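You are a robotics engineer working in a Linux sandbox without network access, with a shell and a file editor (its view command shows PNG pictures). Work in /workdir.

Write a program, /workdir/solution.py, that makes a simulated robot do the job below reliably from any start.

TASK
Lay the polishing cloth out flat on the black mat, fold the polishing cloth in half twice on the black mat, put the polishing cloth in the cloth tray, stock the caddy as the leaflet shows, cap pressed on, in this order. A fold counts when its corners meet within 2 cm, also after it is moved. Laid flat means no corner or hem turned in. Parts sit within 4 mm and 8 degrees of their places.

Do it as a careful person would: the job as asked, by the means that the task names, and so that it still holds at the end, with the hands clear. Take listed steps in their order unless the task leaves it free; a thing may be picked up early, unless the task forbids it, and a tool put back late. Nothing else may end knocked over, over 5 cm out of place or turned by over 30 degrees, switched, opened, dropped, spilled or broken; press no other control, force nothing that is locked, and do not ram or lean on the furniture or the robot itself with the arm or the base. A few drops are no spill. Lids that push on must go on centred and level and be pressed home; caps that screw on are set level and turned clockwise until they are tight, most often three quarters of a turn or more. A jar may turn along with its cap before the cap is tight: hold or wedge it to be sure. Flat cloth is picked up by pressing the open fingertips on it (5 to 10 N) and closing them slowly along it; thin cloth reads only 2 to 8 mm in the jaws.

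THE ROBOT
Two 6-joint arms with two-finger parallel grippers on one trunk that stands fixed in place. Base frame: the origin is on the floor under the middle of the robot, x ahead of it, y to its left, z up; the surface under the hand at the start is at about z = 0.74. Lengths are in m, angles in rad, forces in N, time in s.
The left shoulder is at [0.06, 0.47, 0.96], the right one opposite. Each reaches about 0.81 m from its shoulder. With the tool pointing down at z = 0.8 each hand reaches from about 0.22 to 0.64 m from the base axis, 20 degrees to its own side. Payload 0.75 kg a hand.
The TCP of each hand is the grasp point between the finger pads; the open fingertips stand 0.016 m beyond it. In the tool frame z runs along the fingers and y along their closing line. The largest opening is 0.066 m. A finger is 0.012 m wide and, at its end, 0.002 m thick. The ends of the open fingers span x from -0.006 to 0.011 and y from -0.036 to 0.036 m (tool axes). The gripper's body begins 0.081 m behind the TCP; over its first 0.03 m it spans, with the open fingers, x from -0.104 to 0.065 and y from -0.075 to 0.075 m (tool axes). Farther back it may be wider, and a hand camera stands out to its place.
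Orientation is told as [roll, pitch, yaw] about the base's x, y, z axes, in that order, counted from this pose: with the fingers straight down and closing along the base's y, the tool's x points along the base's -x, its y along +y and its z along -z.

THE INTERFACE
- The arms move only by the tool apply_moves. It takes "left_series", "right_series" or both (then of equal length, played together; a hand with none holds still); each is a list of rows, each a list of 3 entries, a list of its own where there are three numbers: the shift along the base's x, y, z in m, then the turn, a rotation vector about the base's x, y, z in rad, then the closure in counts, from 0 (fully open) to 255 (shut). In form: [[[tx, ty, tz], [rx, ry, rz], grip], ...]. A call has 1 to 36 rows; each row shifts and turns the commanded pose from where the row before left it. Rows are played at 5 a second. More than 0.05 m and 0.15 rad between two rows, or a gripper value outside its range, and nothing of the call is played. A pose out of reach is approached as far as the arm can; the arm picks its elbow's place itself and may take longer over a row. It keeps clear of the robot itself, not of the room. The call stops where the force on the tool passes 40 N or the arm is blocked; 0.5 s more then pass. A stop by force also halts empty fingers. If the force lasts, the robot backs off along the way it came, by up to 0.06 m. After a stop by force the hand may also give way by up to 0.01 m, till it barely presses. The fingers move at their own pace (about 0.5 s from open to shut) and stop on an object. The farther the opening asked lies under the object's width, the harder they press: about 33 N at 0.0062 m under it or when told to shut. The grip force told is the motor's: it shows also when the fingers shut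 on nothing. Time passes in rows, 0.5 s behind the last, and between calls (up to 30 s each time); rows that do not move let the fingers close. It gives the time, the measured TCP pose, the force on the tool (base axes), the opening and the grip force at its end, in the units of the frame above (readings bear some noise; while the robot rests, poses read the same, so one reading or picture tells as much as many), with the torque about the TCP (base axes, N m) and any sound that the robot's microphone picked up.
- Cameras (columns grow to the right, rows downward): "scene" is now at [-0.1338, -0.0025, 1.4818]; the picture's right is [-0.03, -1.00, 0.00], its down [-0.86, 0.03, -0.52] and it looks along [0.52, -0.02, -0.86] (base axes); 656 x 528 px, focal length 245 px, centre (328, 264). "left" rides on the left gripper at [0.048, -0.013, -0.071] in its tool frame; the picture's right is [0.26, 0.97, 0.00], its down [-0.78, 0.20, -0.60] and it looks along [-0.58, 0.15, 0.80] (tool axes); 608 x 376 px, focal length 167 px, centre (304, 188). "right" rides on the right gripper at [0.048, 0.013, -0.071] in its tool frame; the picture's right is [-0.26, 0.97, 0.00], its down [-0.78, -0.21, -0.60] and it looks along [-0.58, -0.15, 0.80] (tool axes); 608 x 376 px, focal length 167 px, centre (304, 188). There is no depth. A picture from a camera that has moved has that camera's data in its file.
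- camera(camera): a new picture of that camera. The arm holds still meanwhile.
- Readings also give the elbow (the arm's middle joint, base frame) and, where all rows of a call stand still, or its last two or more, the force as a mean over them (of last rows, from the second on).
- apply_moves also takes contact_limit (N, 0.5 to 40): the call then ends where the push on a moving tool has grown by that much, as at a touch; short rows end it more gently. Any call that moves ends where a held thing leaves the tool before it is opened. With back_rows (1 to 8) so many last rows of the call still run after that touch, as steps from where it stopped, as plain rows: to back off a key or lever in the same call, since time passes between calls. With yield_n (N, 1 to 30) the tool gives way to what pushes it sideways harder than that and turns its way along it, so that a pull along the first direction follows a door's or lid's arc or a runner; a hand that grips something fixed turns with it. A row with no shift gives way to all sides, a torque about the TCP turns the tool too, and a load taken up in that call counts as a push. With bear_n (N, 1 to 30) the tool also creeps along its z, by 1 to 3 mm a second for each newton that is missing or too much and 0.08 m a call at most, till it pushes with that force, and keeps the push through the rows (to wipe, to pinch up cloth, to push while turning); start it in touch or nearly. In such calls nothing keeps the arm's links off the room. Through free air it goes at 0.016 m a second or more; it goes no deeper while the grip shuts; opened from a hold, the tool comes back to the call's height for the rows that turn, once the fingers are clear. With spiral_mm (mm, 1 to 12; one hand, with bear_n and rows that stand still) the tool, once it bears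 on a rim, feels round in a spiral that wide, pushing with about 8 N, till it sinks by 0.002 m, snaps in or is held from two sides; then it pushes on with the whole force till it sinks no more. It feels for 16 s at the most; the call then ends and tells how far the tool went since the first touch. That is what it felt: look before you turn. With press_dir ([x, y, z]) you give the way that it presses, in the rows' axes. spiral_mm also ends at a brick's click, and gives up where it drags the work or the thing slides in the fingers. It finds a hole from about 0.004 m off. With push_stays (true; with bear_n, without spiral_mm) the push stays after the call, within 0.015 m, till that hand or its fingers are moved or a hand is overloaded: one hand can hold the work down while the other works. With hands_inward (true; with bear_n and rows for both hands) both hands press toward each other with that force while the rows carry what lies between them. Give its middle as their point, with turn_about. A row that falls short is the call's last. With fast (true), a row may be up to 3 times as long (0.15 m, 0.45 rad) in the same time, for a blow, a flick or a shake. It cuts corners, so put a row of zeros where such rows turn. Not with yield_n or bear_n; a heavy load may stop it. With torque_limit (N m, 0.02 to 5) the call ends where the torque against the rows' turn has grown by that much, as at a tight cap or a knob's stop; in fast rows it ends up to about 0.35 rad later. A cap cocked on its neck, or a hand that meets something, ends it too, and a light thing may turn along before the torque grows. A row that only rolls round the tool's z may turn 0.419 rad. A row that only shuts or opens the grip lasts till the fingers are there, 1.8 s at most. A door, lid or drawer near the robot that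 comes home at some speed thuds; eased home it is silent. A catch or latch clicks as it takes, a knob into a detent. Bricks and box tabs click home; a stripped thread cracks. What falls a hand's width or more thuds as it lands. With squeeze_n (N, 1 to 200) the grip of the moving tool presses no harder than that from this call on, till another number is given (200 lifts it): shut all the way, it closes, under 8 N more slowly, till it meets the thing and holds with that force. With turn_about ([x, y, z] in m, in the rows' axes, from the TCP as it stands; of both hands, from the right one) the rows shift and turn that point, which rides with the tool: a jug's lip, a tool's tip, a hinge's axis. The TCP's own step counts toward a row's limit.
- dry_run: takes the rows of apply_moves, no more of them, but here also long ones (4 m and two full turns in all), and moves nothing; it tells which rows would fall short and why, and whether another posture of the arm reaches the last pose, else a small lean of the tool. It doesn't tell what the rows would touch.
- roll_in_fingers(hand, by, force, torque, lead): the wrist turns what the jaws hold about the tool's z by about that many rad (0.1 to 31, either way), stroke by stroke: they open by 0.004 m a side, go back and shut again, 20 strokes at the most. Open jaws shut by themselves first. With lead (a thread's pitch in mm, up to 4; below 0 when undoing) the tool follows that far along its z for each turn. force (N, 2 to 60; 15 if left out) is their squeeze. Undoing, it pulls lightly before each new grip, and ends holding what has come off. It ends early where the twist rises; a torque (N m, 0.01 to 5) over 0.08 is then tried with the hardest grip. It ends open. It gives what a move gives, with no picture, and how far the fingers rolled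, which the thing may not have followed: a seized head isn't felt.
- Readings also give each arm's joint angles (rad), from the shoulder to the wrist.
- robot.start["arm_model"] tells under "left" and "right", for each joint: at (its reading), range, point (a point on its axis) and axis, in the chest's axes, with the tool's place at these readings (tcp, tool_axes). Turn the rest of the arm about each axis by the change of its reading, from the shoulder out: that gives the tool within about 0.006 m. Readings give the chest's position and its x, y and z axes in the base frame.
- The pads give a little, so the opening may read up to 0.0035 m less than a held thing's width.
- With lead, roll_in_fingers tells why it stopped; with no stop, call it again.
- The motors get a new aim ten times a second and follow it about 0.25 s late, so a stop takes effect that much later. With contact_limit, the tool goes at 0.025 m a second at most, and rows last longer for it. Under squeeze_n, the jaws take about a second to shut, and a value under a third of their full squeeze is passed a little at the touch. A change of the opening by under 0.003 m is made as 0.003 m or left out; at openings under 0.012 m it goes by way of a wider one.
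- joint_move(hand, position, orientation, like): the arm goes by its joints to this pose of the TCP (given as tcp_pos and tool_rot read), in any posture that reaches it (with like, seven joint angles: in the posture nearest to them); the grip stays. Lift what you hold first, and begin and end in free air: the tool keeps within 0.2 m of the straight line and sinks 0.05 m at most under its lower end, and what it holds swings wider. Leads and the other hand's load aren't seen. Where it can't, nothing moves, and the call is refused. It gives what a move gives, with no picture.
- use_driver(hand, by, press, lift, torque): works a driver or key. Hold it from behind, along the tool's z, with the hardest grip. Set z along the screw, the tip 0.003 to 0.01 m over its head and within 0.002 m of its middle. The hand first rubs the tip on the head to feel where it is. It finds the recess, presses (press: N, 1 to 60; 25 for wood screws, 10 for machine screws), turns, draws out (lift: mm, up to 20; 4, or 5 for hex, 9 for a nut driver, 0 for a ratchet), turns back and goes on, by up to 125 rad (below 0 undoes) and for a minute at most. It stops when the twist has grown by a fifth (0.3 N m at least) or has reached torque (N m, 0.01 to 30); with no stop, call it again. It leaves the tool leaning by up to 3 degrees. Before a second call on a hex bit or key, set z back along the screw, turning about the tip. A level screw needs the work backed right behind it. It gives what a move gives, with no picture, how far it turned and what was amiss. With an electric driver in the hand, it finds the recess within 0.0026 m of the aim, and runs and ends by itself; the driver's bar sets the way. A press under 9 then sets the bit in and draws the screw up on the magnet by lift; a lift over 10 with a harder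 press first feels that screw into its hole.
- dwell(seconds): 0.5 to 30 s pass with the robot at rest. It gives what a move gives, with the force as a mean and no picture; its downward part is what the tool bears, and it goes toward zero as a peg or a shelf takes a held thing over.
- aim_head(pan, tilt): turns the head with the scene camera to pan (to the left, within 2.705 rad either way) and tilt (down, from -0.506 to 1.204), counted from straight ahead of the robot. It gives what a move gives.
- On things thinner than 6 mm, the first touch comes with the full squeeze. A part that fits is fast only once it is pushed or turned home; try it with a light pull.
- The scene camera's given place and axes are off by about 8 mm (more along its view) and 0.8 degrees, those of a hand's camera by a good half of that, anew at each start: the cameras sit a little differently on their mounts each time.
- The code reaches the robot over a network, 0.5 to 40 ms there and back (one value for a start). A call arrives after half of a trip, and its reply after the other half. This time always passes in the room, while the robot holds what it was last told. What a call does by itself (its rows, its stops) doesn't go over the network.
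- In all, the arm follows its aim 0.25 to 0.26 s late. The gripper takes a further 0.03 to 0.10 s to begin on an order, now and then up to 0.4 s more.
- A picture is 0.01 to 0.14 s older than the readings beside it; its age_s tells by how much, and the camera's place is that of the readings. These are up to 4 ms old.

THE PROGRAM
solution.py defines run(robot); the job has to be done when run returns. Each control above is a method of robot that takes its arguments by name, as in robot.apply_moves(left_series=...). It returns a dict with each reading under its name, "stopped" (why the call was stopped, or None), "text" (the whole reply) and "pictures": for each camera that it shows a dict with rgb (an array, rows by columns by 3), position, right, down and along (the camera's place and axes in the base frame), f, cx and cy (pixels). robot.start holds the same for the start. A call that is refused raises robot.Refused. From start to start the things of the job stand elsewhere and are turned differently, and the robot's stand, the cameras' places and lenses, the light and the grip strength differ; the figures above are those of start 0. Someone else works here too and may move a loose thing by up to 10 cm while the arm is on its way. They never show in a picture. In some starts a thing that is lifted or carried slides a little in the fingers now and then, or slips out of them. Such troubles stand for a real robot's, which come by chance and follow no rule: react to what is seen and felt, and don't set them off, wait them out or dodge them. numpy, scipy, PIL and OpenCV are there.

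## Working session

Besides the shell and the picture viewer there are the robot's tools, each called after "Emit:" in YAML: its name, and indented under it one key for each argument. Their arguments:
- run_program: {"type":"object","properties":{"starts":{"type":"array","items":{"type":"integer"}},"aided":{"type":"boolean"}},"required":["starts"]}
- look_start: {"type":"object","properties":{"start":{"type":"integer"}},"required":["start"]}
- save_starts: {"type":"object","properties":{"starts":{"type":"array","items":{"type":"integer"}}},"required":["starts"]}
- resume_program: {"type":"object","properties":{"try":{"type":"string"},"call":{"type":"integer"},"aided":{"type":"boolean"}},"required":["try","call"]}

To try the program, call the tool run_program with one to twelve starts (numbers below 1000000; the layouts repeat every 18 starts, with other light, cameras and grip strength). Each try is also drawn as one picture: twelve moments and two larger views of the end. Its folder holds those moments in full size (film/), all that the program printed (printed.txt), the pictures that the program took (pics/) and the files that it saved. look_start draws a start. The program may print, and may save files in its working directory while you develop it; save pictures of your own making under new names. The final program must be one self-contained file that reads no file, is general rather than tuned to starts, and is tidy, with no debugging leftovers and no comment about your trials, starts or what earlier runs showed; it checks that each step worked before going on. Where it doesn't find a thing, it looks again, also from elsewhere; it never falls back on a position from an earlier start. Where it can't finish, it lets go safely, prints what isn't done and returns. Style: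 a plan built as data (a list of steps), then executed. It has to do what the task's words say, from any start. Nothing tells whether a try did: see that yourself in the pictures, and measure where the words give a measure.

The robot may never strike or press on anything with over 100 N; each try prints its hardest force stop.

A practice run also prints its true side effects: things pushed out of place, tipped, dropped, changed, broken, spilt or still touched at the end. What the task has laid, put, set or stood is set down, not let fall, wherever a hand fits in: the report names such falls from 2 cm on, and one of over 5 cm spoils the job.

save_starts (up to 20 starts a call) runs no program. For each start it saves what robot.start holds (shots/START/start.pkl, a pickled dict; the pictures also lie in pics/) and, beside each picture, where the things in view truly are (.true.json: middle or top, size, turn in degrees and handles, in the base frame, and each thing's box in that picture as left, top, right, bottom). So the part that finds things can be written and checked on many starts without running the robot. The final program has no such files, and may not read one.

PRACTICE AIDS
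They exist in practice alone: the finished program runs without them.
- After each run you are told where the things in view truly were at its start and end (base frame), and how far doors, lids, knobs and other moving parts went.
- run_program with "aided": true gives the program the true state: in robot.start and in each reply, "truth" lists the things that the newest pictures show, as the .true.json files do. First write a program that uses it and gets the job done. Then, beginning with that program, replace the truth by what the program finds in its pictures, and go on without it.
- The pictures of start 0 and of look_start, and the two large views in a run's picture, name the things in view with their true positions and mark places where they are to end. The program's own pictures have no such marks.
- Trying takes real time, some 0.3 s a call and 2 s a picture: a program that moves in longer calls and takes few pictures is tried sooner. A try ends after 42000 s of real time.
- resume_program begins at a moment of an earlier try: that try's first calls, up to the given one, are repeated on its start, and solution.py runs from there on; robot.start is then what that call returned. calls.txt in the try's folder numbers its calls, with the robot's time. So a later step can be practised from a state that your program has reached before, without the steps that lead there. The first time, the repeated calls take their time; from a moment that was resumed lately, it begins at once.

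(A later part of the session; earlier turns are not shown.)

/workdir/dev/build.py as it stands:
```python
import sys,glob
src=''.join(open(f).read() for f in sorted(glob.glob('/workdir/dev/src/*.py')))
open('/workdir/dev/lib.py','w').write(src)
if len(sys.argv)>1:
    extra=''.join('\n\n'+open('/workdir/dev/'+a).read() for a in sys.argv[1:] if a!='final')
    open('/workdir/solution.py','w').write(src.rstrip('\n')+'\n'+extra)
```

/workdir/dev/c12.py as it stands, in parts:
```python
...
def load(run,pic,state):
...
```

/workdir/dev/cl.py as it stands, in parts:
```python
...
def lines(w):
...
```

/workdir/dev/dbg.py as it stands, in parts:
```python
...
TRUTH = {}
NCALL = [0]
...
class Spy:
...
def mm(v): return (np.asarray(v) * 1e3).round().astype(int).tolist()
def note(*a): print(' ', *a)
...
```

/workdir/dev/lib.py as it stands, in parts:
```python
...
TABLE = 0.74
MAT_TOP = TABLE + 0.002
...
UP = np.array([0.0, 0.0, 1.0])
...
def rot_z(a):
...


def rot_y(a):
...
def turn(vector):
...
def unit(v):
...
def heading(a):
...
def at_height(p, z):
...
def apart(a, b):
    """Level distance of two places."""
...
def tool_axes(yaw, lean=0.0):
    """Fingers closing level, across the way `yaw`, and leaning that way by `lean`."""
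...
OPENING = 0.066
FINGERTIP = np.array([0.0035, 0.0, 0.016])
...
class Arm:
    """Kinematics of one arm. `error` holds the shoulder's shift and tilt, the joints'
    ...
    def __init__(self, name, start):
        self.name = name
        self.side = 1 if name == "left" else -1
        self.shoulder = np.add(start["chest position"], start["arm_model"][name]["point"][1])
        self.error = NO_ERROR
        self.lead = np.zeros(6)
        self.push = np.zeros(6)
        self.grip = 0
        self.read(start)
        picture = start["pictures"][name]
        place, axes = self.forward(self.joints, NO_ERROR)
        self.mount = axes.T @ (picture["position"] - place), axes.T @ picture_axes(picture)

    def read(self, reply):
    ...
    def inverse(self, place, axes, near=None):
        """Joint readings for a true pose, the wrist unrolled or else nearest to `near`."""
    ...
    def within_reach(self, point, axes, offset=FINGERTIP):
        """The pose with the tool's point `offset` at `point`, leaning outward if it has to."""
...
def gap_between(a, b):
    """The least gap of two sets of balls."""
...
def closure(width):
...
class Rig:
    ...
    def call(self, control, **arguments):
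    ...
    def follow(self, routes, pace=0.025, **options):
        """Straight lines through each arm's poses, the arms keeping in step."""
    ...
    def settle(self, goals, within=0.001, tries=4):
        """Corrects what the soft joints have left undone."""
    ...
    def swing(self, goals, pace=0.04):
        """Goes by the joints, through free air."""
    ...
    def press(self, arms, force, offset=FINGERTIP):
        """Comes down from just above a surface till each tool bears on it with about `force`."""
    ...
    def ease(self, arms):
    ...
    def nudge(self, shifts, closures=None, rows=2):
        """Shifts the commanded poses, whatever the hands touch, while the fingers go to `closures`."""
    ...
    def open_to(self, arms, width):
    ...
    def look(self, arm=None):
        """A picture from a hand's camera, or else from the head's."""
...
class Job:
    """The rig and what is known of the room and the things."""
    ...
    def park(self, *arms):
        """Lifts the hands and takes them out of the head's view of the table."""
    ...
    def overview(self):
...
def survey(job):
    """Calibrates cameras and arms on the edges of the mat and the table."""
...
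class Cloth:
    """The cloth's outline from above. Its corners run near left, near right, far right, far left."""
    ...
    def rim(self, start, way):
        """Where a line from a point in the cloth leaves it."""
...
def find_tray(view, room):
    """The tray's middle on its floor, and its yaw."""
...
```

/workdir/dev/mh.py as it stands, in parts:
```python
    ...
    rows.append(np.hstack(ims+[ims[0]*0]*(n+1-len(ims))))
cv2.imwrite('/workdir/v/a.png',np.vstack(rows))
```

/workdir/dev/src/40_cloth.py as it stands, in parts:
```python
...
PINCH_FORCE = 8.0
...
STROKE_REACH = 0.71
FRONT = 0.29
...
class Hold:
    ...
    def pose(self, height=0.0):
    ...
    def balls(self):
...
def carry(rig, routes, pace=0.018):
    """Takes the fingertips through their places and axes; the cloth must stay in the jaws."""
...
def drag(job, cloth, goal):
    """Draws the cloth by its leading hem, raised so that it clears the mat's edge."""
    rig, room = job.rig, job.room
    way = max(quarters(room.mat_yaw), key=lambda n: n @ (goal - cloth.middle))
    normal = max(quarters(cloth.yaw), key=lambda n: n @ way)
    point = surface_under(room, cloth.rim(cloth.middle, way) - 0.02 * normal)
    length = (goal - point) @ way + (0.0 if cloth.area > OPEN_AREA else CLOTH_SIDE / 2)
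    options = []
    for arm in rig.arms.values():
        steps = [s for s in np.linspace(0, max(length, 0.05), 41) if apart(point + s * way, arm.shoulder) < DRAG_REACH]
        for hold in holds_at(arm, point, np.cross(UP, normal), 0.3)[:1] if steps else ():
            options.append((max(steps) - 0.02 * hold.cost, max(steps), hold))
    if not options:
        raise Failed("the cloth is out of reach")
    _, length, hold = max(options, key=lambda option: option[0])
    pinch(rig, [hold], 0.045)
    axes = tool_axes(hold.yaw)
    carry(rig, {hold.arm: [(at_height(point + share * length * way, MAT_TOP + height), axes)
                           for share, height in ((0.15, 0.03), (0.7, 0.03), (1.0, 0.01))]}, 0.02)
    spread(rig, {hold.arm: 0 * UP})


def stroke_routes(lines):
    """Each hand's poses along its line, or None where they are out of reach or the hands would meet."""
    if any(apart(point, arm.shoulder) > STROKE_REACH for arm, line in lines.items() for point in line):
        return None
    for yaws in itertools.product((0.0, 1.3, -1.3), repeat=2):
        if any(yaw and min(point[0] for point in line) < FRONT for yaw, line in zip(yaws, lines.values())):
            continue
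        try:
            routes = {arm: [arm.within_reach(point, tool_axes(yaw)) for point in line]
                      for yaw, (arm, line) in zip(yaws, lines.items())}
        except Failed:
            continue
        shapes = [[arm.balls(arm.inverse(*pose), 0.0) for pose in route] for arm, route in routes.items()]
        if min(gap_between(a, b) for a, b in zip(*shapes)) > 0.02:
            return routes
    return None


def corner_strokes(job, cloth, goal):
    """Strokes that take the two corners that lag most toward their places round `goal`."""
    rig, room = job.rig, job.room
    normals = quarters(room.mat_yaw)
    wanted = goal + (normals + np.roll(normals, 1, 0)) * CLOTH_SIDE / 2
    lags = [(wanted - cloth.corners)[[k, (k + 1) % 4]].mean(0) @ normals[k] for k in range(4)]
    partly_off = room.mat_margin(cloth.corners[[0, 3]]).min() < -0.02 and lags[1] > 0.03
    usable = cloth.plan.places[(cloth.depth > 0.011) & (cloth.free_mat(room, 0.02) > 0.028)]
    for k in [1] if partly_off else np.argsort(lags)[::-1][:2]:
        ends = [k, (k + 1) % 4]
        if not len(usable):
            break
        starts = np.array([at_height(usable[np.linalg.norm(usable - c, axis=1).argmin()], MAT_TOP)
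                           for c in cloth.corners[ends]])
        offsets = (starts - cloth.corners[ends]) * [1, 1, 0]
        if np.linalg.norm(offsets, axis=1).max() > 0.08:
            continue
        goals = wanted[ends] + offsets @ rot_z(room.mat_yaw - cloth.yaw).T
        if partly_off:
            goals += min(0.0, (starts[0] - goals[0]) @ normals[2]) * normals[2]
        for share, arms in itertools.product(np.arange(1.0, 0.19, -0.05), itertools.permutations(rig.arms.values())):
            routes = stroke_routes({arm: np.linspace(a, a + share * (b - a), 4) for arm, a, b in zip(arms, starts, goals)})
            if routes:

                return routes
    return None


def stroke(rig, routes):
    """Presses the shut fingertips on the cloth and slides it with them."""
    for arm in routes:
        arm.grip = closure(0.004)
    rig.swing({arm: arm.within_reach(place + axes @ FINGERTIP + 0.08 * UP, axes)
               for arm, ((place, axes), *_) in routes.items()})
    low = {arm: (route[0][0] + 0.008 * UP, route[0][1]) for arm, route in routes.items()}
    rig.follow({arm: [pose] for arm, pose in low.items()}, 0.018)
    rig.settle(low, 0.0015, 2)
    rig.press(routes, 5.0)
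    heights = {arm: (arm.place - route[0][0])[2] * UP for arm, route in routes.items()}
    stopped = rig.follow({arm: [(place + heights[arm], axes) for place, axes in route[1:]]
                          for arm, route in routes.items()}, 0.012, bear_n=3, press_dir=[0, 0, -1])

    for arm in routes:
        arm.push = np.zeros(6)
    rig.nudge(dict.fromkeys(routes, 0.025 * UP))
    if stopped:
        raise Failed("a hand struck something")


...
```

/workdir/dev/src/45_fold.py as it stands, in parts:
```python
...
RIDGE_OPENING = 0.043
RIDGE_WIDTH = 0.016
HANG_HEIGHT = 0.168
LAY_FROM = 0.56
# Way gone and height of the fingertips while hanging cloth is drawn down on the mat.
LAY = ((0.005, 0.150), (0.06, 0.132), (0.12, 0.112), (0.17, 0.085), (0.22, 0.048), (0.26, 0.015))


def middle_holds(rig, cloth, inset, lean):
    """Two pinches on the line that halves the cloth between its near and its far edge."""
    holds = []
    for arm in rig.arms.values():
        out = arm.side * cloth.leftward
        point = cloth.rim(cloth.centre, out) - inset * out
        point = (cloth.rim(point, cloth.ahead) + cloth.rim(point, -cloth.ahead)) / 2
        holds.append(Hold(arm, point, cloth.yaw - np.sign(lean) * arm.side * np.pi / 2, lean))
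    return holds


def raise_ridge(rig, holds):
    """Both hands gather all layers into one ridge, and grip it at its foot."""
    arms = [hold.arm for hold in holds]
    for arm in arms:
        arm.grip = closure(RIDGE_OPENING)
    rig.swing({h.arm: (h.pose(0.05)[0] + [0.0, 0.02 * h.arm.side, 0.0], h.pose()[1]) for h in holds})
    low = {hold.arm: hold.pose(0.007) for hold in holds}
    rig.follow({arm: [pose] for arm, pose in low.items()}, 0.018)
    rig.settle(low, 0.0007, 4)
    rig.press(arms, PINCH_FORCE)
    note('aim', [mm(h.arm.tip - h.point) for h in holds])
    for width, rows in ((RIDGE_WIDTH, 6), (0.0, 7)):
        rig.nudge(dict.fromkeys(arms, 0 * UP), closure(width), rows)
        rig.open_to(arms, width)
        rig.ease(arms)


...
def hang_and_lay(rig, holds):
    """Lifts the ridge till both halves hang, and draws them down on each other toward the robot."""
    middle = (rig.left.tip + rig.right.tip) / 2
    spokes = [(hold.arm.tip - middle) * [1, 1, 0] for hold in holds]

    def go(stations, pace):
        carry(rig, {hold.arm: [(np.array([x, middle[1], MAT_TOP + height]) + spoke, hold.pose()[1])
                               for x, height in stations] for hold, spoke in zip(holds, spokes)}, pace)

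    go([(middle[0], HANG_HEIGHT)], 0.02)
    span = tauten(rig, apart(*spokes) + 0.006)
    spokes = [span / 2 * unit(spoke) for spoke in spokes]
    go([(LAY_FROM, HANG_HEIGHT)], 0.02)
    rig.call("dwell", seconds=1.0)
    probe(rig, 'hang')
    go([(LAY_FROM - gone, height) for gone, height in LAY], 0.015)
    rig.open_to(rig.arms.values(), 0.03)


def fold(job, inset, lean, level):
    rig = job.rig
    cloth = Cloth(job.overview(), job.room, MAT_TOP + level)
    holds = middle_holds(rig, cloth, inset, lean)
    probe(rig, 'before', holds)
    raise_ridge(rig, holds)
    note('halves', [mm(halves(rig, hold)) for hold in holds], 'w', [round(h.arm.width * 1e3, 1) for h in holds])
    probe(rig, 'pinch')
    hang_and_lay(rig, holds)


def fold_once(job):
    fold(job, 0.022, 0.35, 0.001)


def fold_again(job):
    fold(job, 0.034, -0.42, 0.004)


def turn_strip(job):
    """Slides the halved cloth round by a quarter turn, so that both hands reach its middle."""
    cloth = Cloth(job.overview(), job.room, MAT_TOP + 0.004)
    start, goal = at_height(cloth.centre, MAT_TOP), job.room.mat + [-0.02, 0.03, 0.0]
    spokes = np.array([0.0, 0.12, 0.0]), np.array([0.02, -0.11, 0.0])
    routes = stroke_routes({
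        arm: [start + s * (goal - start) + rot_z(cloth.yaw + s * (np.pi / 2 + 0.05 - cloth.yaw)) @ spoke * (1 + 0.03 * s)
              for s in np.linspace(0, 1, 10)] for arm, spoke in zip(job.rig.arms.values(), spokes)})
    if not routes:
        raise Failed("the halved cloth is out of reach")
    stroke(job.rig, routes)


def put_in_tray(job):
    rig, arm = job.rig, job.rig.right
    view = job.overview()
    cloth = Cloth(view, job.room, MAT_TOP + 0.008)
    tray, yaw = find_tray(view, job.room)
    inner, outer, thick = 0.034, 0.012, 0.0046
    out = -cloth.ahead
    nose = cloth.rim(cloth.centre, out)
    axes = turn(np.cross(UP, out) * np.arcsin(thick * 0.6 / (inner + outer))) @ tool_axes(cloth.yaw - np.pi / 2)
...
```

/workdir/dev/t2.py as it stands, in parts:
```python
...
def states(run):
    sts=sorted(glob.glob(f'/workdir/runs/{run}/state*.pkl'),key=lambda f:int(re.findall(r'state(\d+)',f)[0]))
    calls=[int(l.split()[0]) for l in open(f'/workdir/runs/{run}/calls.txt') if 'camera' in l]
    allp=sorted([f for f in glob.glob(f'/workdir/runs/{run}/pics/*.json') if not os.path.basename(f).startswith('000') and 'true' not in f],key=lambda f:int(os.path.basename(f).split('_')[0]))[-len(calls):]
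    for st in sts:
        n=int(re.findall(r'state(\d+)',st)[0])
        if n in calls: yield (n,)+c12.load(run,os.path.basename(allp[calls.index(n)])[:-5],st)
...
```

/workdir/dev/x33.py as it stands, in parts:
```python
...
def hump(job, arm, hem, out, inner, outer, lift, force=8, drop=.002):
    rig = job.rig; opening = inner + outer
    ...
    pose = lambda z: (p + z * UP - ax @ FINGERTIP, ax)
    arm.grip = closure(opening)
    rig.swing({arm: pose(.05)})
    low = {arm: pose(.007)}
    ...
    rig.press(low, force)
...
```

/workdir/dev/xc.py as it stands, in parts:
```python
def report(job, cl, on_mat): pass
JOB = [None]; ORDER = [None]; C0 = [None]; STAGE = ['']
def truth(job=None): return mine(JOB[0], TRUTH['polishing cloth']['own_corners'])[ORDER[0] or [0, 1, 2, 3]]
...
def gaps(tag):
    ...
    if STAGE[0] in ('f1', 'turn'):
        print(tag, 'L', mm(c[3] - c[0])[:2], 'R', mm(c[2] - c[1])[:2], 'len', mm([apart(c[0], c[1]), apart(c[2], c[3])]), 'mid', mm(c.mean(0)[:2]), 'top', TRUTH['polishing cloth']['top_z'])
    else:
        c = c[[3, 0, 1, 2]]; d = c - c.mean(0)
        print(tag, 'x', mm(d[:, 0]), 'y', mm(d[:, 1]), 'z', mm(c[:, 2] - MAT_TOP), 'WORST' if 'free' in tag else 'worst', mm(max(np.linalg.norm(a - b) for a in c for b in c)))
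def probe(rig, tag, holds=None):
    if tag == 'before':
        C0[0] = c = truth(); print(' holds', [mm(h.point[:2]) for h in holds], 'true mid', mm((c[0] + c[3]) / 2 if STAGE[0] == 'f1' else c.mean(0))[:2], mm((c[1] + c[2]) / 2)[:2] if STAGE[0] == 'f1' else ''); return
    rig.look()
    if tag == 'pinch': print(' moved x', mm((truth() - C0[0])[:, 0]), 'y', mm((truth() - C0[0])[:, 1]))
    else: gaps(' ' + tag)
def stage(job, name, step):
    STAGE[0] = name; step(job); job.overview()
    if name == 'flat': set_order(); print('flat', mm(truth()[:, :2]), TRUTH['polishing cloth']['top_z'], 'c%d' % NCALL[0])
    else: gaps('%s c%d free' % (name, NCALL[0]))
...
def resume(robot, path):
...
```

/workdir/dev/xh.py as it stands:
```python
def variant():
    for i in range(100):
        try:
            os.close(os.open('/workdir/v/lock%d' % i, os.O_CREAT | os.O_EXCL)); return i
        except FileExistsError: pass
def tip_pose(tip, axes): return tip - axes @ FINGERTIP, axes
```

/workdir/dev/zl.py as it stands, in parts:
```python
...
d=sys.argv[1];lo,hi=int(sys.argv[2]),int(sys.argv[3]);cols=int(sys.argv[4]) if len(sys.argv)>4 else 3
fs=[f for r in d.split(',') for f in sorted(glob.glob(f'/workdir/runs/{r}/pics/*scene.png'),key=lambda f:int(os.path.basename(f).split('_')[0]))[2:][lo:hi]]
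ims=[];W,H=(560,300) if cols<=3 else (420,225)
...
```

```bash
cd /workdir
cat > dev/st.py <<'EOF'
# st.py RUN stage_from_end[,..] : scene pictures of all starts of a run that follow saved states
import sys,cv2,numpy as np,glob,json,re
rows=[]
for d in sorted(glob.glob(f'/workdir/runs/{sys.argv[1]}*/')):
    calls=[l for l in open(d+'calls.txt')]
    fs=sorted(glob.glob(d+'pics/*scene.png'),key=lambda f:int(f.split('/')[-1].split('_')[0]));ims=[]
    for k in map(int,sys.argv[2].split(',')):
        f=fs[k];im=cv2.imread(f);j=json.load(open(f[:-3]+'json'));s=j['f']/245
        c=np.array([0.42,-0.04,0.75])-j['position'];z=c@j['along'];u=int(328+j['f']*(c@j['right'])/z);v=int(264+j['f']*(c@j['down'])/z)
        w,h=int(60*s),int(50*s);im=cv2.resize(im[v-h:v+h,u-w:u+w],(228,190),interpolation=cv2.INTER_CUBIC);cv2.putText(im,d.split('start')[1][:-1]+':'+f.split('/')[-1][:3],(4,14),0,0.45,(0,0,255),1);ims.append(im)
    rows.append(np.vstack(ims))
cv2.imwrite('/workdir/v/a.png',np.hstack(rows))
EOF
python3 dev/st.py 079 -11,-9,-5
```

```text
(no output)
```

View /workdir/v/a.png

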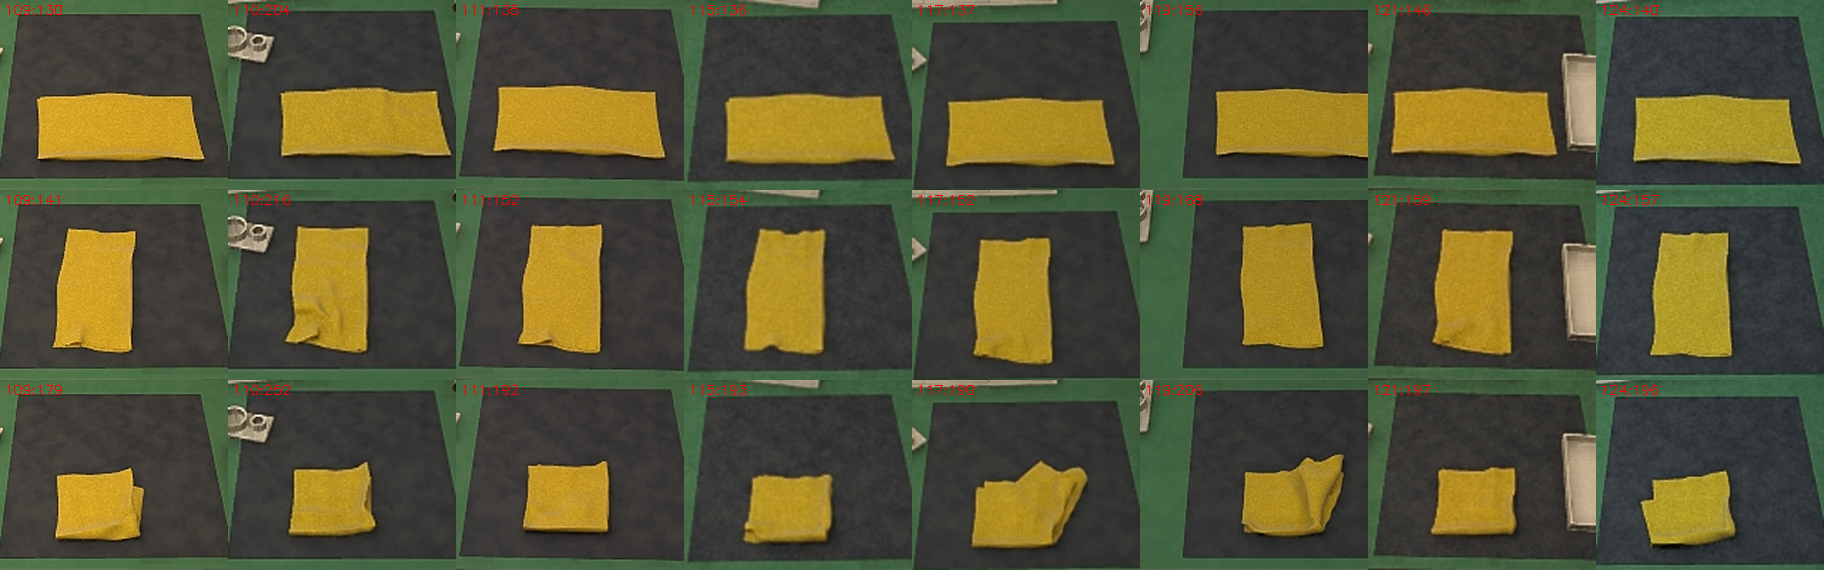

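```bash
cd /workdir; cat > dev/t6.py <<'EOF'
import pickle,sys; sys.path.insert(0,'/workdir/dev')
from lib import *
np.set_printoptions(precision=2,suppress=True,linewidth=150)
st=pickle.load(open('/workdir/shots/0/start.pkl','rb'))
L,R=Arm('left',st),Arm('right',st)
for name,half,lean,y0 in (('f1',.13,.35,-.05),('f1q',.09,.35,-.05),('f2',.04,-.42,-.015)):
  print(name)
  for x,h in ((.56,.168),(.5,.132),(.44,.112),(.39,.085),(.34,.048),(.30,.015)):
    row=[]
    for th in (0,.4,.8,1.2):
      s=''
      for a in (L,R):
        ax=rot_y(-th)@tool_axes(-np.sign(lean)*a.side*np.pi/2,lean)
        q=a.inverse(np.array([x,y0+a.side*half,MAT_TOP+h])-ax@FINGERTIP,ax)
        s+=' --------------' if q is None else ' %4.1f %4.1f %4.1f'%(q[3],q[4],q[5])
        s+=','
      row.append(s)
    print(x,h,' |'.join(row))
EOF
python3 dev/t6.py
```

```text
f1
0.56 0.168  --------------,  0.3  1.3 -1.2, | -0.1  0.9  1.0,  0.2  0.7 -1.3, |  0.6  0.3  0.5, -0.4  0.1 -0.7, | -0.9 -0.5  2.1,  0.5 -0.5 -1.8,
0.5 0.132  -0.3  1.2  1.0,  0.4  1.1 -1.3, | -0.0  0.6  0.9,  0.2  0.5 -1.3, |  1.2  0.3 -0.2,  1.2 -0.1 -2.3, | -0.9 -0.7  2.0,  0.5 -0.7 -1.7,
0.44 0.112  -0.3  1.0  1.0,  0.4  0.9 -1.3, |  0.1  0.5  0.8,  0.2  0.4 -1.2, | -1.6 -0.3  2.5,  0.9 -0.3 -1.9, | -0.9 -0.8  1.9,  0.6 -0.9 -1.7,
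0.39 0.085  -0.4  0.8  1.0,  0.4  0.7 -1.3, |  0.2  0.4  0.5,  0.1  0.2 -1.0, | -1.3 -0.4  2.2,  0.8 -0.4 -1.7, | -1.0 -0.9  1.8,  0.7 -1.1 -1.6,
0.34 0.048  -0.4  0.6  1.0,  0.5  0.6 -1.3, |  0.6  0.2  0.1, -0.9  0.1  0.0, | -1.2 -0.5  1.9,  0.8 -0.6 -1.5, | -1.0 -1.1  1.7,  0.8 -1.2 -1.5,
0.3 0.015  -0.5  0.5  1.0,  0.7  0.4 -1.5, |  1.2  0.2 -0.6,  0.6 -0.2 -1.4, | -1.2 -0.6  1.7,  0.8 -0.7 -1.4, | -1.1 -1.1  1.6,  0.9 -1.3 -1.4,
f1q
0.56 0.168  --------------,  0.3  1.4 -1.1, | -0.0  0.9  0.9,  0.1  0.8 -1.2, |  0.6  0.4  0.5, -0.6  0.2 -0.6, | -1.1 -0.5  2.3,  0.6 -0.5 -1.9,
0.5 0.132  -0.3  1.3  0.9,  0.3  1.1 -1.2, |  0.0  0.7  0.8,  0.1  0.5 -1.1, |  1.1  0.4 -0.1, -1.6  0.2  0.5, | -1.0 -0.7  2.1,  0.6 -0.7 -1.8,
0.44 0.112  -0.3  1.0  0.9,  0.4  0.9 -1.2, |  0.1  0.5  0.7,  0.1  0.4 -1.0, |  1.4  0.4 -0.5,  1.2 -0.3 -2.2, | -1.0 -0.8  2.0,  0.7 -0.9 -1.7,
0.39 0.085  -0.3  0.8  0.9,  0.4  0.8 -1.2, |  0.3  0.4  0.5, -0.1  0.3 -0.8, | -1.5 -0.5  2.4,  1.0 -0.4 -1.9, | -1.1 -0.9  1.9,  0.8 -1.0 -1.7,
0.34 0.048  -0.3  0.7  0.9,  0.5  0.6 -1.2, |  0.5  0.3  0.1, -0.7  0.1 -0.0, | -1.4 -0.5  2.1,  0.9 -0.6 -1.7, | -1.1 -1.0  1.8,  0.9 -1.1 -1.6,
0.3 0.015  -0.4  0.5  0.9,  0.6  0.4 -1.3, |  0.9  0.3 -0.3,  1.2 -0.1 -1.9, | -1.3 -0.6  1.9,  0.9 -0.7 -1.5, | -1.2 -1.1  1.8,  1.0 -1.2 -1.5,
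f2
0.56 0.168  --------------, --------------, | -0.1  0.9 -2.1,  0.1  0.8  2.1, |  0.5  0.3 -2.6, -0.5  0.3  2.6, | -1.0 -0.5 -0.9,  0.8 -0.5  1.1,
0.5 0.132  -0.3  1.2 -2.2,  0.4  1.1  2.1, | -0.1  0.6 -2.2,  0.1  0.6  2.1, | --------------, -1.3  0.2 -2.9, | -0.9 -0.6 -1.1,  0.8 -0.6  1.2,
0.44 0.112  -0.4  1.0 -2.1,  0.4  0.9  2.1, |  0.0  0.5 -2.4,  0.0  0.4  2.3, |  1.5  0.3  2.5,  1.4 -0.3  0.8, | -0.9 -0.8 -1.2,  0.8 -0.8  1.3,
0.39 0.085  -0.4  0.8 -2.1,  0.4  0.8  2.1, |  0.2  0.3 -2.6, -0.1  0.3  2.5, | -1.4 -0.4 -1.0,  1.2 -0.4  1.1, | -1.0 -0.9 -1.3,  0.9 -0.9  1.4,
0.34 0.048  -0.5  0.6 -2.1,  0.5  0.6  2.0, | --------------, --------------, | -1.2 -0.5 -1.2,  1.1 -0.5  1.4, | -1.0 -1.0 -1.4,  0.9 -1.0  1.5,
0.3 0.015  -0.5  0.5 -2.1,  0.6  0.4  2.0, |  1.1  0.2  2.6, -1.5  0.1 -2.2, | -1.2 -0.6 -1.4,  1.1 -0.6  1.5, | -1.1 -1.1 -1.4,  1.0 -1.1  1.5,
```

```bash
cd /workdir; python3 - <<'EOF'
s=open('dev/src/45_fold.py').read()
s=s.replace('''LAY = ((0.005, 0.150), (0.06, 0.132), (0.12, 0.112), (0.17, 0.085), (0.22, 0.048), (0.26, 0.015))''',
'''LAY = ((0.005, 0.150, 1.0), (0.06, 0.132, 0.9), (0.12, 0.112, 0.7), (0.17, 0.085, 0.4), (0.22, 0.048, 0.15), (0.26, 0.015, 0.0))
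P = dict(tilt=0.55, inset1=0.022, lean1=0.35, insetL=0.034, insetR=0.034, lean2=-0.42, op=0.043, ease=0.016, force=8.0, lay=LAY, twist=True, shut=0.0)''')
s=s.replace('''spoke, hold.pose()[1])
                               for x, height in stations]''','''spoke, rot_y(-tilt * P['tilt']) @ hold.pose()[1])
                               for x, height, tilt in stations]''')
s=s.replace("go([(middle[0], HANG_HEIGHT)], 0.02)","go([(middle[0], HANG_HEIGHT, 0.0)], 0.02)").replace("go([(LAY_FROM, HANG_HEIGHT)], 0.02)","go([(LAY_FROM, HANG_HEIGHT, 1.0)], 0.02)")
s=s.replace("go([(LAY_FROM - gone, height) for gone, height in LAY], 0.015)","go([(LAY_FROM - gone, height, tilt) for gone, height, tilt in P['lay']], 0.015)")
s=s.replace("fold(job, 0.022, 0.35, 0.001)","fold(job, (P['inset1'],) * 2, P['lean1'], 0.001)").replace("fold(job, 0.034, -0.42, 0.004)","fold(job, (P['insetL'], P['insetR']), P['lean2'], 0.004)")
s=s.replace("def middle_holds(rig, cloth, inset, lean):","def middle_holds(rig, cloth, insets, lean):").replace("    for arm in rig.arms.values():\n        out = arm.side * cloth.leftward","    for arm, inset in zip(rig.arms.values(), insets):\n        out = arm.side * cloth.leftward")
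s=s.replace("arm.grip = closure(RIDGE_OPENING)","arm.grip = closure(P['op'])").replace("rig.press(arms, PINCH_FORCE)","rig.press(arms, P['force'])")
s=s.replace("for width, rows in ((RIDGE_WIDTH, 6), (0.0, 7)):","for width, rows in ((P['ease'], 6), (P['shut'], 7)) if P['ease'] else ((P['shut'], 10),):")
s=s.replace('''for s in np.linspace(0, 1, 10)] for arm, spoke in zip(job.rig.arms.values(), spokes)})''','''for s in np.linspace(0, 1, 10)] for arm, spoke in zip(job.rig.arms.values(), spokes)}, np.pi / 2 - cloth.yaw)''')
s=s.replace("(np.pi / 2 + 0.05 - cloth.yaw)) @ spoke * (1 + 0.03 * s)","(np.pi / 2 + 0.03 - cloth.yaw)) @ spoke * (1 + 0.02 * s)")
open('dev/src/45_fold.py','w').write(s)
s=open('dev/src/40_cloth.py').read()
old=s[s.index("def stroke_routes"):s.index("def corner_strokes")]
new='''def stroke_routes(lines, turned=0.0):
    """Each hand's poses along its line, turning with the cloth; None where they are out of reach
    or the hands would meet."""
    if any(apart(point, arm.shoulder) > STROKE_REACH for arm, line in lines.items() for point in line):
        return None
    for ends in itertools.product((0.0, 1.3, -1.3), repeat=2):
        stations = {arm: list(zip(line, np.linspace(end - turned, end, len(line))))
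                    for end, (arm, line) in zip(ends, lines.items())}
        if any(abs(yaw) > 0.5 and point[0] < FRONT for own in stations.values() for point, yaw in own):
            continue
        try:
            routes = {arm: [arm.within_reach(point, tool_axes(yaw)) for point, yaw in own]
                      for arm, own in stations.items()}
        except Failed:
            continue
        shapes = [[arm.balls(arm.inverse(*pose), 0.0) for pose in route] for arm, route in routes.items()]
        if min(gap_between(a, b) for a, b in zip(*shapes)) > 0.02:
            return routes
    return None


'''
open('dev/src/40_cloth.py','w').write(s.replace(old,new))
s=open('dev/xc.py').read()
s=s.replace("    STAGE[0] = name; step(job); job.overview()\n","""    STAGE[0] = name; step(job); view = job.overview()
    if name in ('f1', 'turn'):
        cl = Cloth(view, job.room, MAT_TOP + .003); c = truth(); m = (c[2] + c[3]) / 2; w = unit(at_height(m - cl.centre, 0)); w = unit(np.cross(UP, c[2] - c[3])) * np.sign(np.cross(UP, c[2] - c[3]) @ w)
        print(' bulge', mm([(cl.rim(at_height(p - .04 * w, MAT_TOP), w) - m) @ w for p in np.linspace(c[3], c[2], 7)[1:-1]]), 'sides', mm(cl.sides), 'yaw %.2f' % cl.yaw)
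""")
open('dev/xc.py','w').write(s)
EOF
cat > dev/x37.py <<'EOF'
SETS = [dict(inset1=.022, tilt=.55), dict(inset1=.06, tilt=.55), dict(inset1=.06, tilt=0.0), dict(inset1=.08, tilt=.55, lean1=.45)]
def main(robot):
    V = variant(); P.update(SETS[V]); print(SETS[V])
    job = resume(robot, '079_start109/state73.pkl')
    stage(job, 'f1', fold_once)
    if V < 2: stage(job, 'turn', turn_strip)
EOF
python3 dev/build.py dbg.py xh.py xc.py x37.py; python3 -c "import solution"; rm -f v/lock*
```

```text
(no output)
```

Emit:
resume_program:
  try: "079_start109"
  call: 73
  aided: true

```text
start 109: the program ran to its end; ended at 199 s after 47 calls; force stops 0; side effects: none; picture: runs/080_start109/film.png
truly, at the start (base frame, m): polishing cloth middle [0.363, 0.262, 0.742], its own corners [[0.219, 0.43, 0.741], [0.197, 0.129, 0.738], [0.5, 0.102, 0.744], [0.522, 0.401, 0.741]], 100% lying open; black mat top [0.455, -0.05, 0.742], turned -90.0 degrees; cloth tray top [0.397, -0.404, 0.744], turned -90.0 degrees; cleaning caddy middle [0.551, 0.267, 0.756], turned -114.0 degrees; dropper bottle middle [0.555, -0.472, 0.78], turned 18.0 degrees; dust blower middle [0.697, -0.512, 0.797], turned 58.0 degrees; swab tube middle [0.541, -0.601, 0.78], turned 134.0 degrees; dropper cap middle [0.569, -0.357, 0.75], turned -67.0 degrees; cloth tray middle [0.397, -0.404, 0.752], turned -90.0 degrees
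truly, at the end (base frame, m): polishing cloth middle [0.438, -0.024, 0.744], its own corners [[0.284, 0.051, 0.743], [0.585, 0.043, 0.743], [0.588, 0.043, 0.745], [0.289, 0.05, 0.745]], 52% lying open; black mat top [0.455, -0.05, 0.742], turned -90.0 degrees; cloth tray top [0.397, -0.404, 0.744], turned -90.0 degrees; cleaning caddy middle [0.551, 0.267, 0.756], turned -114.0 degrees; dropper bottle middle [0.555, -0.472, 0.78], turned 18.0 degrees; dust blower middle [0.697, -0.512, 0.797], turned 58.0 degrees; swab tube middle [0.541, -0.601, 0.78], turned 134.0 degrees; dropper cap middle [0.569, -0.357, 0.75], turned -67.0 degrees; cloth tray middle [0.397, -0.404, 0.752], turned -90.0 degrees
{'inset1': 0.022, 'tilt': 0.55}
 holds [[425, 73], [423, -184]] true mid [422, 101] [422, -200]
  aim [[-4, 4, 3], [0, 0, 4]]
  halves [[194, 130], [135, 137]] w [2.0, 2.2]
 moved x [20, 16, -13, -15] y [2, 2, 0, 2]
 hang L [8, -7] R [8, -5] len [303, 301] mid [565, -53] top 0.918
 bulge [4, 7, 9, 5, 2] sides [153, 312] yaw -0.04
f1 c107 free L [-1, -5] R [-1, -4] len [302, 301] mid [430, -53] top 0.758
 bulge [3, 7, 10, 4, 0] sides [314, 159] yaw -0.03
turn c120 free L [5, -1] R [3, 0] len [301, 299] mid [441, 48] top 0.758
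```

Emit:
resume_program:
  try: "079_start109"
  call: 73
  aided: true

```text
start 109: the program ran to its end; ended at 184 s after 50 calls; force stops 0; side effects: none; picture: runs/081_start109/film.png
truly, at the start (base frame, m): polishing cloth middle [0.363, 0.262, 0.742], its own corners [[0.219, 0.43, 0.741], [0.197, 0.129, 0.738], [0.5, 0.102, 0.744], [0.522, 0.401, 0.741]], 100% lying open; black mat top [0.455, -0.05, 0.742], turned -90.0 degrees; cloth tray top [0.397, -0.404, 0.744], turned -90.0 degrees; cleaning caddy middle [0.551, 0.267, 0.756], turned -114.0 degrees; dropper bottle middle [0.555, -0.472, 0.78], turned 18.0 degrees; dust blower middle [0.697, -0.512, 0.797], turned 58.0 degrees; swab tube middle [0.541, -0.601, 0.78], turned 134.0 degrees; dropper cap middle [0.569, -0.357, 0.75], turned -67.0 degrees; cloth tray middle [0.397, -0.404, 0.752], turned -90.0 degrees
truly, at the end (base frame, m): polishing cloth middle [0.429, -0.021, 0.744], its own corners [[0.279, 0.062, 0.743], [0.581, 0.042, 0.743], [0.578, 0.045, 0.746], [0.281, 0.053, 0.745]], 51% lying open; black mat top [0.455, -0.05, 0.742], turned -90.0 degrees; cloth tray top [0.397, -0.404, 0.744], turned -90.0 degrees; cleaning caddy middle [0.551, 0.267, 0.756], turned -114.0 degrees; dropper bottle middle [0.555, -0.472, 0.78], turned 18.0 degrees; dust blower middle [0.697, -0.512, 0.797], turned 58.0 degrees; swab tube middle [0.541, -0.601, 0.78], turned 134.0 degrees; dropper cap middle [0.569, -0.357, 0.75], turned -67.0 degrees; cloth tray middle [0.397, -0.404, 0.752], turned -90.0 degrees
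{'inset1': 0.06, 'tilt': 0.55}
 holds [[429, 35], [425, -146]] true mid [422, 101] [422, -200]
  aim [[-5, 3, 3], [0, -2, 4]]
  halves [[199, 131], [199, 135]] w [2.0, 2.0]
 moved x [10, 21, -10, -21] y [-3, -3, 5, 5]
 hang L [11, -8] R [22, 2] len [298, 288] mid [570, -48] top 0.918
 bulge [2, 5, 9, 3, 1] sides [156, 308] yaw 0.00
f1 c108 free L [-9, -4] R [2, 3] len [303, 296] mid [433, -47] top 0.758
 bulge [1, 4, 8, 2, 0] sides [316, 156] yaw -0.05
turn c123 free L [2, -9] R [-3, 3] len [303, 297] mid [434, 52] top 0.758
```

Emit:
resume_program:
  try: "079_start109"
  call: 73
  aided: true

```text
start 109: the program ran to its end; ended at 155 s after 34 calls; force stops 0; side effects: none; picture: runs/082_start109/film.png
truly, at the start (base frame, m): polishing cloth middle [0.363, 0.262, 0.742], its own corners [[0.219, 0.43, 0.741], [0.197, 0.129, 0.738], [0.5, 0.102, 0.744], [0.522, 0.401, 0.741]], 100% lying open; black mat top [0.455, -0.05, 0.742], turned -90.0 degrees; cloth tray top [0.397, -0.404, 0.744], turned -90.0 degrees; cleaning caddy middle [0.551, 0.267, 0.756], turned -114.0 degrees; dropper bottle middle [0.555, -0.472, 0.78], turned 18.0 degrees; dust blower middle [0.697, -0.512, 0.797], turned 58.0 degrees; swab tube middle [0.541, -0.601, 0.78], turned 134.0 degrees; dropper cap middle [0.569, -0.357, 0.75], turned -67.0 degrees; cloth tray middle [0.397, -0.404, 0.752], turned -90.0 degrees
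truly, at the end (base frame, m): polishing cloth middle [0.355, -0.054, 0.744], its own corners [[0.435, 0.097, 0.743], [0.42, -0.205, 0.743], [0.428, -0.202, 0.745], [0.425, 0.099, 0.744]], 53% lying open; black mat top [0.455, -0.05, 0.742], turned -90.0 degrees; cloth tray top [0.397, -0.404, 0.744], turned -90.0 degrees; cleaning caddy middle [0.551, 0.267, 0.756], turned -114.0 degrees; dropper bottle middle [0.555, -0.472, 0.78], turned 18.0 degrees; dust blower middle [0.697, -0.512, 0.797], turned 58.0 degrees; swab tube middle [0.541, -0.601, 0.78], turned 134.0 degrees; dropper cap middle [0.569, -0.357, 0.75], turned -67.0 degrees; cloth tray middle [0.397, -0.404, 0.752], turned -90.0 degrees
{'inset1': 0.06, 'tilt': 0.0}
 holds [[429, 35], [425, -146]] true mid [422, 101] [422, -200]
  aim [[-3, 2, 3], [-3, -2, 4]]
  halves [[199, 131], [199, 133]] w [2.0, 2.0]
 moved x [14, 16, -14, -16] y [0, 0, 0, 2]
 hang L [14, -22] R [8, 6] len [287, 259] mid [559, -57] top 0.921
 bulge [2, 7, 9, 4, 0] sides [152, 306] yaw 0.00
f1 c107 free L [-10, 2] R [8, 3] len [302, 301] mid [431, -52] top 0.759
```

```bash
cd /workdir; cat > dev/x38.py <<'EOF'
def main(robot):
    job = resume(robot, '080_start109/state120.pkl'); rig = job.rig; L, R = rig.left, rig.right
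    L.grip = R.grip = 0
    for x in (.44,):
        rig.swing({L: tip_pose(np.array([x, .075, MAT_TOP + .06]), tool_axes(-np.pi / 2, .75))})
        rig.follow({L: [tip_pose(np.array([x, .075, MAT_TOP + .006]), tool_axes(-np.pi / 2, .75))]}); rig.call('dwell', seconds=.5); rig.look(L)
    job.park()
    rig.swing({R: tip_pose(np.array([.44, -.12, MAT_TOP + .06]), tool_axes(np.pi / 2, .75))})
    rig.follow({R: [tip_pose(np.array([.44, -.12, MAT_TOP + .006]), tool_axes(np.pi / 2, .75))]}); rig.call('dwell', seconds=.5); rig.look(R)
EOF
python3 dev/build.py dbg.py xh.py xc.py x38.py
```

```text
(no output)
```

Emit:
resume_program:
  try: "080_start109"
  call: 120
  aided: true

```text
start 109: the program ran to its end; ended at 220 s after 11 calls; force stops 0; side effects: none; picture: runs/083_start109/film.png
truly, at the start (base frame, m): polishing cloth middle [0.363, 0.262, 0.742], its own corners [[0.219, 0.43, 0.741], [0.197, 0.129, 0.738], [0.5, 0.102, 0.744], [0.522, 0.401, 0.741]], 100% lying open; black mat top [0.455, -0.05, 0.742], turned -90.0 degrees; cloth tray top [0.397, -0.404, 0.744], turned -90.0 degrees; cleaning caddy middle [0.551, 0.267, 0.756], turned -114.0 degrees; dropper bottle middle [0.555, -0.472, 0.78], turned 18.0 degrees; dust blower middle [0.697, -0.512, 0.797], turned 58.0 degrees; swab tube middle [0.541, -0.601, 0.78], turned 134.0 degrees; dropper cap middle [0.569, -0.357, 0.75], turned -67.0 degrees; cloth tray middle [0.397, -0.404, 0.752], turned -90.0 degrees
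truly, at the end (base frame, m): polishing cloth middle [0.438, -0.024, 0.744], its own corners [[0.284, 0.051, 0.743], [0.585, 0.043, 0.743], [0.588, 0.043, 0.745], [0.289, 0.05, 0.745]], 52% lying open; black mat top [0.455, -0.05, 0.742], turned -90.0 degrees; cloth tray top [0.397, -0.404, 0.744], turned -90.0 degrees; cleaning caddy middle [0.551, 0.267, 0.756], turned -114.0 degrees; dropper bottle middle [0.555, -0.472, 0.78], turned 18.0 degrees; dust blower middle [0.697, -0.512, 0.797], turned 58.0 degrees; swab tube middle [0.541, -0.601, 0.78], turned 134.0 degrees; dropper cap middle [0.569, -0.357, 0.75], turned -67.0 degrees; cloth tray middle [0.397, -0.404, 0.752], turned -90.0 degrees
```

```bash
cd /workdir; python3 - <<'EOF'
import cv2,numpy as np,glob
fs=sorted(glob.glob('runs/083_start109/pics/*left.png'))[-1:]+sorted(glob.glob('runs/083_start109/pics/*right.png'))[-1:]
ims=[cv2.resize(np.ascontiguousarray(cv2.imread(f)[::-1,::-1][90:250]),None,fx=2.5,fy=2.5,interpolation=cv2.INTER_CUBIC) for f in fs]
cv2.imwrite('v/a.png',np.vstack(ims))
EOF
```

```text
(no output)
```

View /workdir/v/a.png

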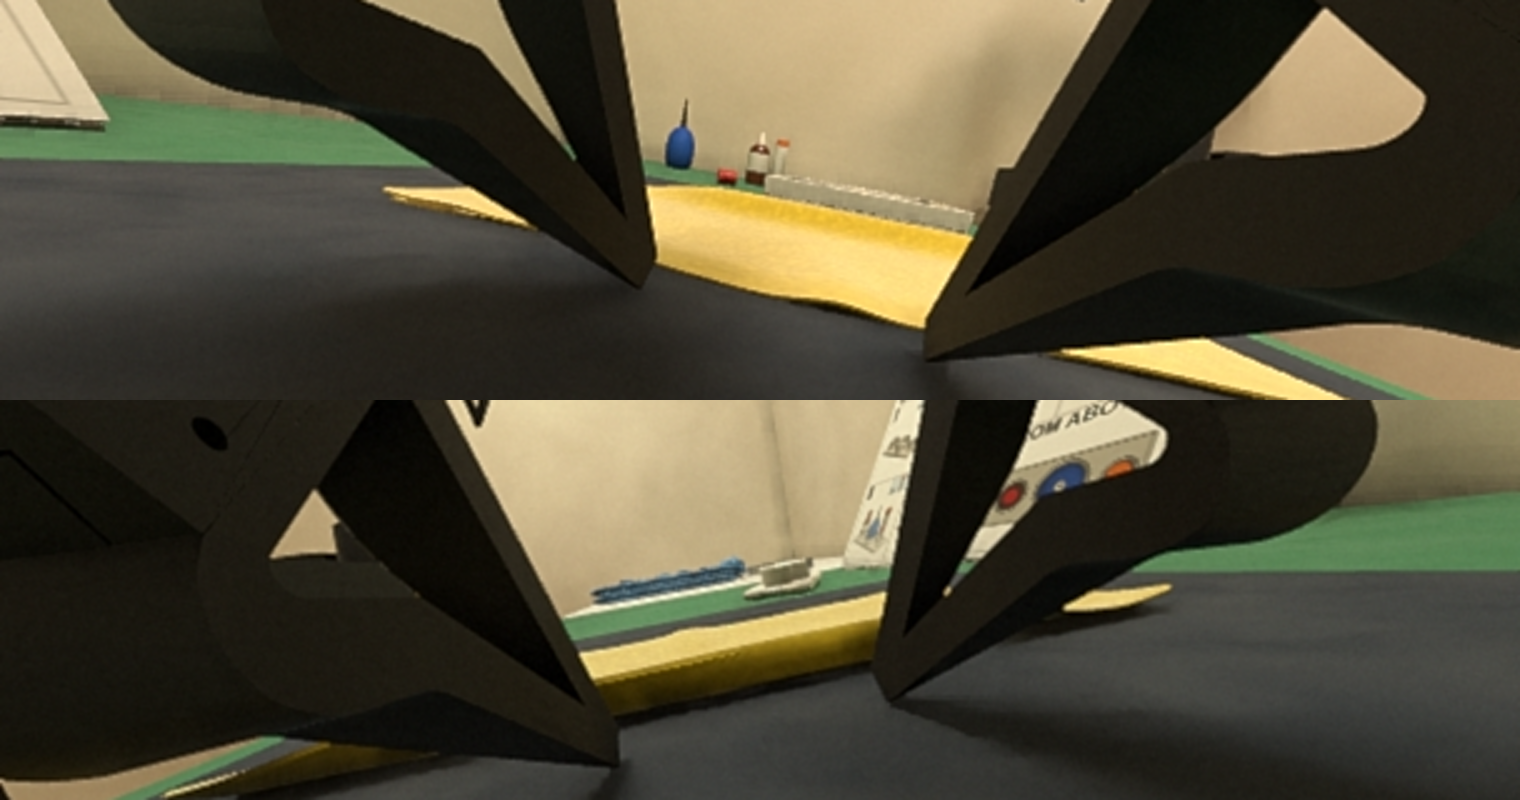

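```bash
cd /workdir; python3 - <<'EOF'
s=open('dev/src/45_fold.py').read()
s=s[:s.index('def put_in_tray')]+'''def face_tray(job):
    """Twists the folded cloth round under the open fingertips, its last fold toward the tray."""
    arm, view = job.rig.right, job.overview()
    cloth = Cloth(view, job.room, MAT_TOP + 0.008)
    tray, yaw = find_tray(view, job.room)
    start, way = at_height(cloth.centre, MAT_TOP + 0.005), heading(yaw + np.pi / 2)
    goal = at_height(tray + (job.room.mat[1] - tray[1]) / way[1] * way, start[2])
    turned = yaw + np.pi / 2 - cloth.yaw
    stroke(job.rig, {arm: [arm.within_reach(start + s * (goal - start), tool_axes(yaw + 0.7 + (s - 1) * turned))
                           for s in np.linspace(0, 1, 8)]}, OPENING)


def put_in_tray(job):
    """Grips the last fold and draws the cloth over the tray's rim, so that its layers never hang apart."""
    rig, arm = job.rig, job.rig.right
    view = job.overview()
    cloth = Cloth(view, job.room, MAT_TOP + 0.008)
    tray, yaw = find_tray(view, job.room)
    inner, outer, thick = 0.034, 0.012, 0.0046
    out = -cloth.leftward
    nose = cloth.rim(cloth.centre, out)
    axes = turn(np.cross(UP, out) * np.arcsin(thick * 0.6 / (inner + outer))) @ tool_axes(cloth.yaw)
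    point = at_height(nose + (outer - inner) / 2 * out, MAT_TOP + thick * 0.7)
    arm.grip = closure(inner + outer)
    rig.swing({arm: (point + 0.06 * UP - axes @ FINGERTIP, axes)})
    low = {arm: (point + 0.007 * UP - axes @ FINGERTIP, axes)}
    rig.follow({arm: [low[arm]]}, 0.018)
    rig.settle(low, 0.001, 3)
    rig.press(low, PINCH_FORCE)
    rig.nudge({arm: 0 * UP}, 255, rows=7)
    rig.open_to([arm], 0.0)
    rig.ease(low)
    note('wedge', mm(point), round(arm.width * 1e3, 1)); probe(rig, 'picked')
    axes, way = tool_axes(yaw), heading(yaw - np.pi / 2)
    carry(rig, {arm: [(at_height(arm.tip + 0.04 * way, TABLE + 0.045), axes)]
                + [(tray + gone * way + height * UP, axes) for gone, height in ((-0.04, 0.041), (0.03, 0.02), (0.072, 0.016))]}, 0.015)
    probe(rig, 'laid')
    rig.open_to([arm], 0.024)


'''
s=s.replace("        rig.open_to(arms, width)\n        rig.ease(arms)","        rig.open_to(arms, width); note('w', [round(a.width * 1e3, 1) for a in arms]) if width < .01 and STAGE[0] == 'f2' else 0\n        rig.ease(arms)")
s=s.replace("    note('aim',","    STAGE[0] == 'f2' and note('aim',")
s=s.replace("    note('halves',","    STAGE[0] == 'f2' and note('halves',")
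s=s.replace("def fold_once(job):\n    fold(job, (P['inset1'],) * 2, P['lean1'], 0.001)","def fold_once(job):\n    keep = dict(P); P.update(op=0.043, ease=0.016, force=8.0, shut=0.0, lay=LAY, tilt=0.55)\n    fold(job, (P['inset1'],) * 2, P['lean1'], 0.001)\n    P.update(keep)")
open('dev/src/45_fold.py','w').write(s)
s=open('dev/src/40_cloth.py').read()
s=s.replace('def stroke(rig, routes):\n    """Presses the shut fingertips on','def stroke(rig, routes, opening=0.004):\n    """Presses the fingertips on').replace("arm.grip = closure(0.004)","arm.grip = closure(opening)")
open('dev/src/40_cloth.py','w').write(s)
s=open('dev/xc.py').read()
s=s.replace("def probe(rig, tag, holds=None):\n","def probe(rig, tag, holds=None):\n    if STAGE[0] == 'f1': return\n")
s=s.replace("print(' holds', [mm(h.point[:2]) for h in holds], 'true mid', mm((c[0] + c[3]) / 2 if STAGE[0] == 'f1' else c.mean(0))[:2], mm((c[1] + c[2]) / 2)[:2] if STAGE[0] == 'f1' else ''); return","return")
s=s.replace("    if name in ('f1', 'turn'):\n        cl =","    if name in ():\n        cl =")
s=s.replace("print('flat', mm(truth()[:, :2]), TRUTH['polishing cloth']['top_z'], 'c%d' % NCALL[0])","print('flat c%d' % NCALL[0])")
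s=s.replace(", 'mid', mm(c.mean(0)[:2]), 'top', TRUTH['polishing cloth']['top_z'])",")")
s=s.replace("        print(tag, 'x', mm(d[:, 0]), 'y', mm(d[:, 1]), 'z', mm(c[:, 2] - MAT_TOP), 'WORST' if 'free' in tag else 'worst', mm(max(np.linalg.norm(a - b) for a in c for b in c)))",
"""        if STAGE[0] in ('face', 'tray'): d = d @ rot_z(np.pi / 2)
        W[0] = mm(max(np.linalg.norm(a - b) for a in c for b in c))
        print(tag, 'x', *mm(d[:, 0]), 'y', *mm(d[:, 1]), *(['z'] + mm(c[:, 2] - MAT_TOP) if 'hang' in tag else []), 'WORST' if 'free' in tag else 'worst', W[0])""")
s=s.replace("print(' moved x', mm((truth() - C0[0])[:, 0]), 'y', mm((truth() - C0[0])[:, 1]))","d = truth() - C0[0]; print(' gather low', *mm(d[[0, 1], 0]), 'top', *mm(d[[3, 2], 0]))")
s=s.replace("JOB = [None];","W = [0]; JOB = [None];")
open('dev/xc.py','w').write(s)
EOF
cat > dev/x36.py <<'EOF'
SETS = [dict(), dict(ease=0), dict(ease=.008, force=12), dict(op=.05, force=12, shut=.003)]
def main(robot):
    V = variant(); P.update(SETS[V % len(SETS)]); print(SETS[V % len(SETS)])
    job = JOB[0] = Job(Spy(robot)); survey(job)
    for name, step in (('flat', lay_flat), ('f1', fold_once), ('turn', turn_strip), ('f2', fold_again), ('face', face_tray), ('tray', put_in_tray)):
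        stage(job, name, step)
        if W[0] > 45: break
EOF
python3 dev/build.py dbg.py xh.py xc.py x36.py; python3 -c "import solution"; rm -f v/lock*
```

```text
(no output)
```

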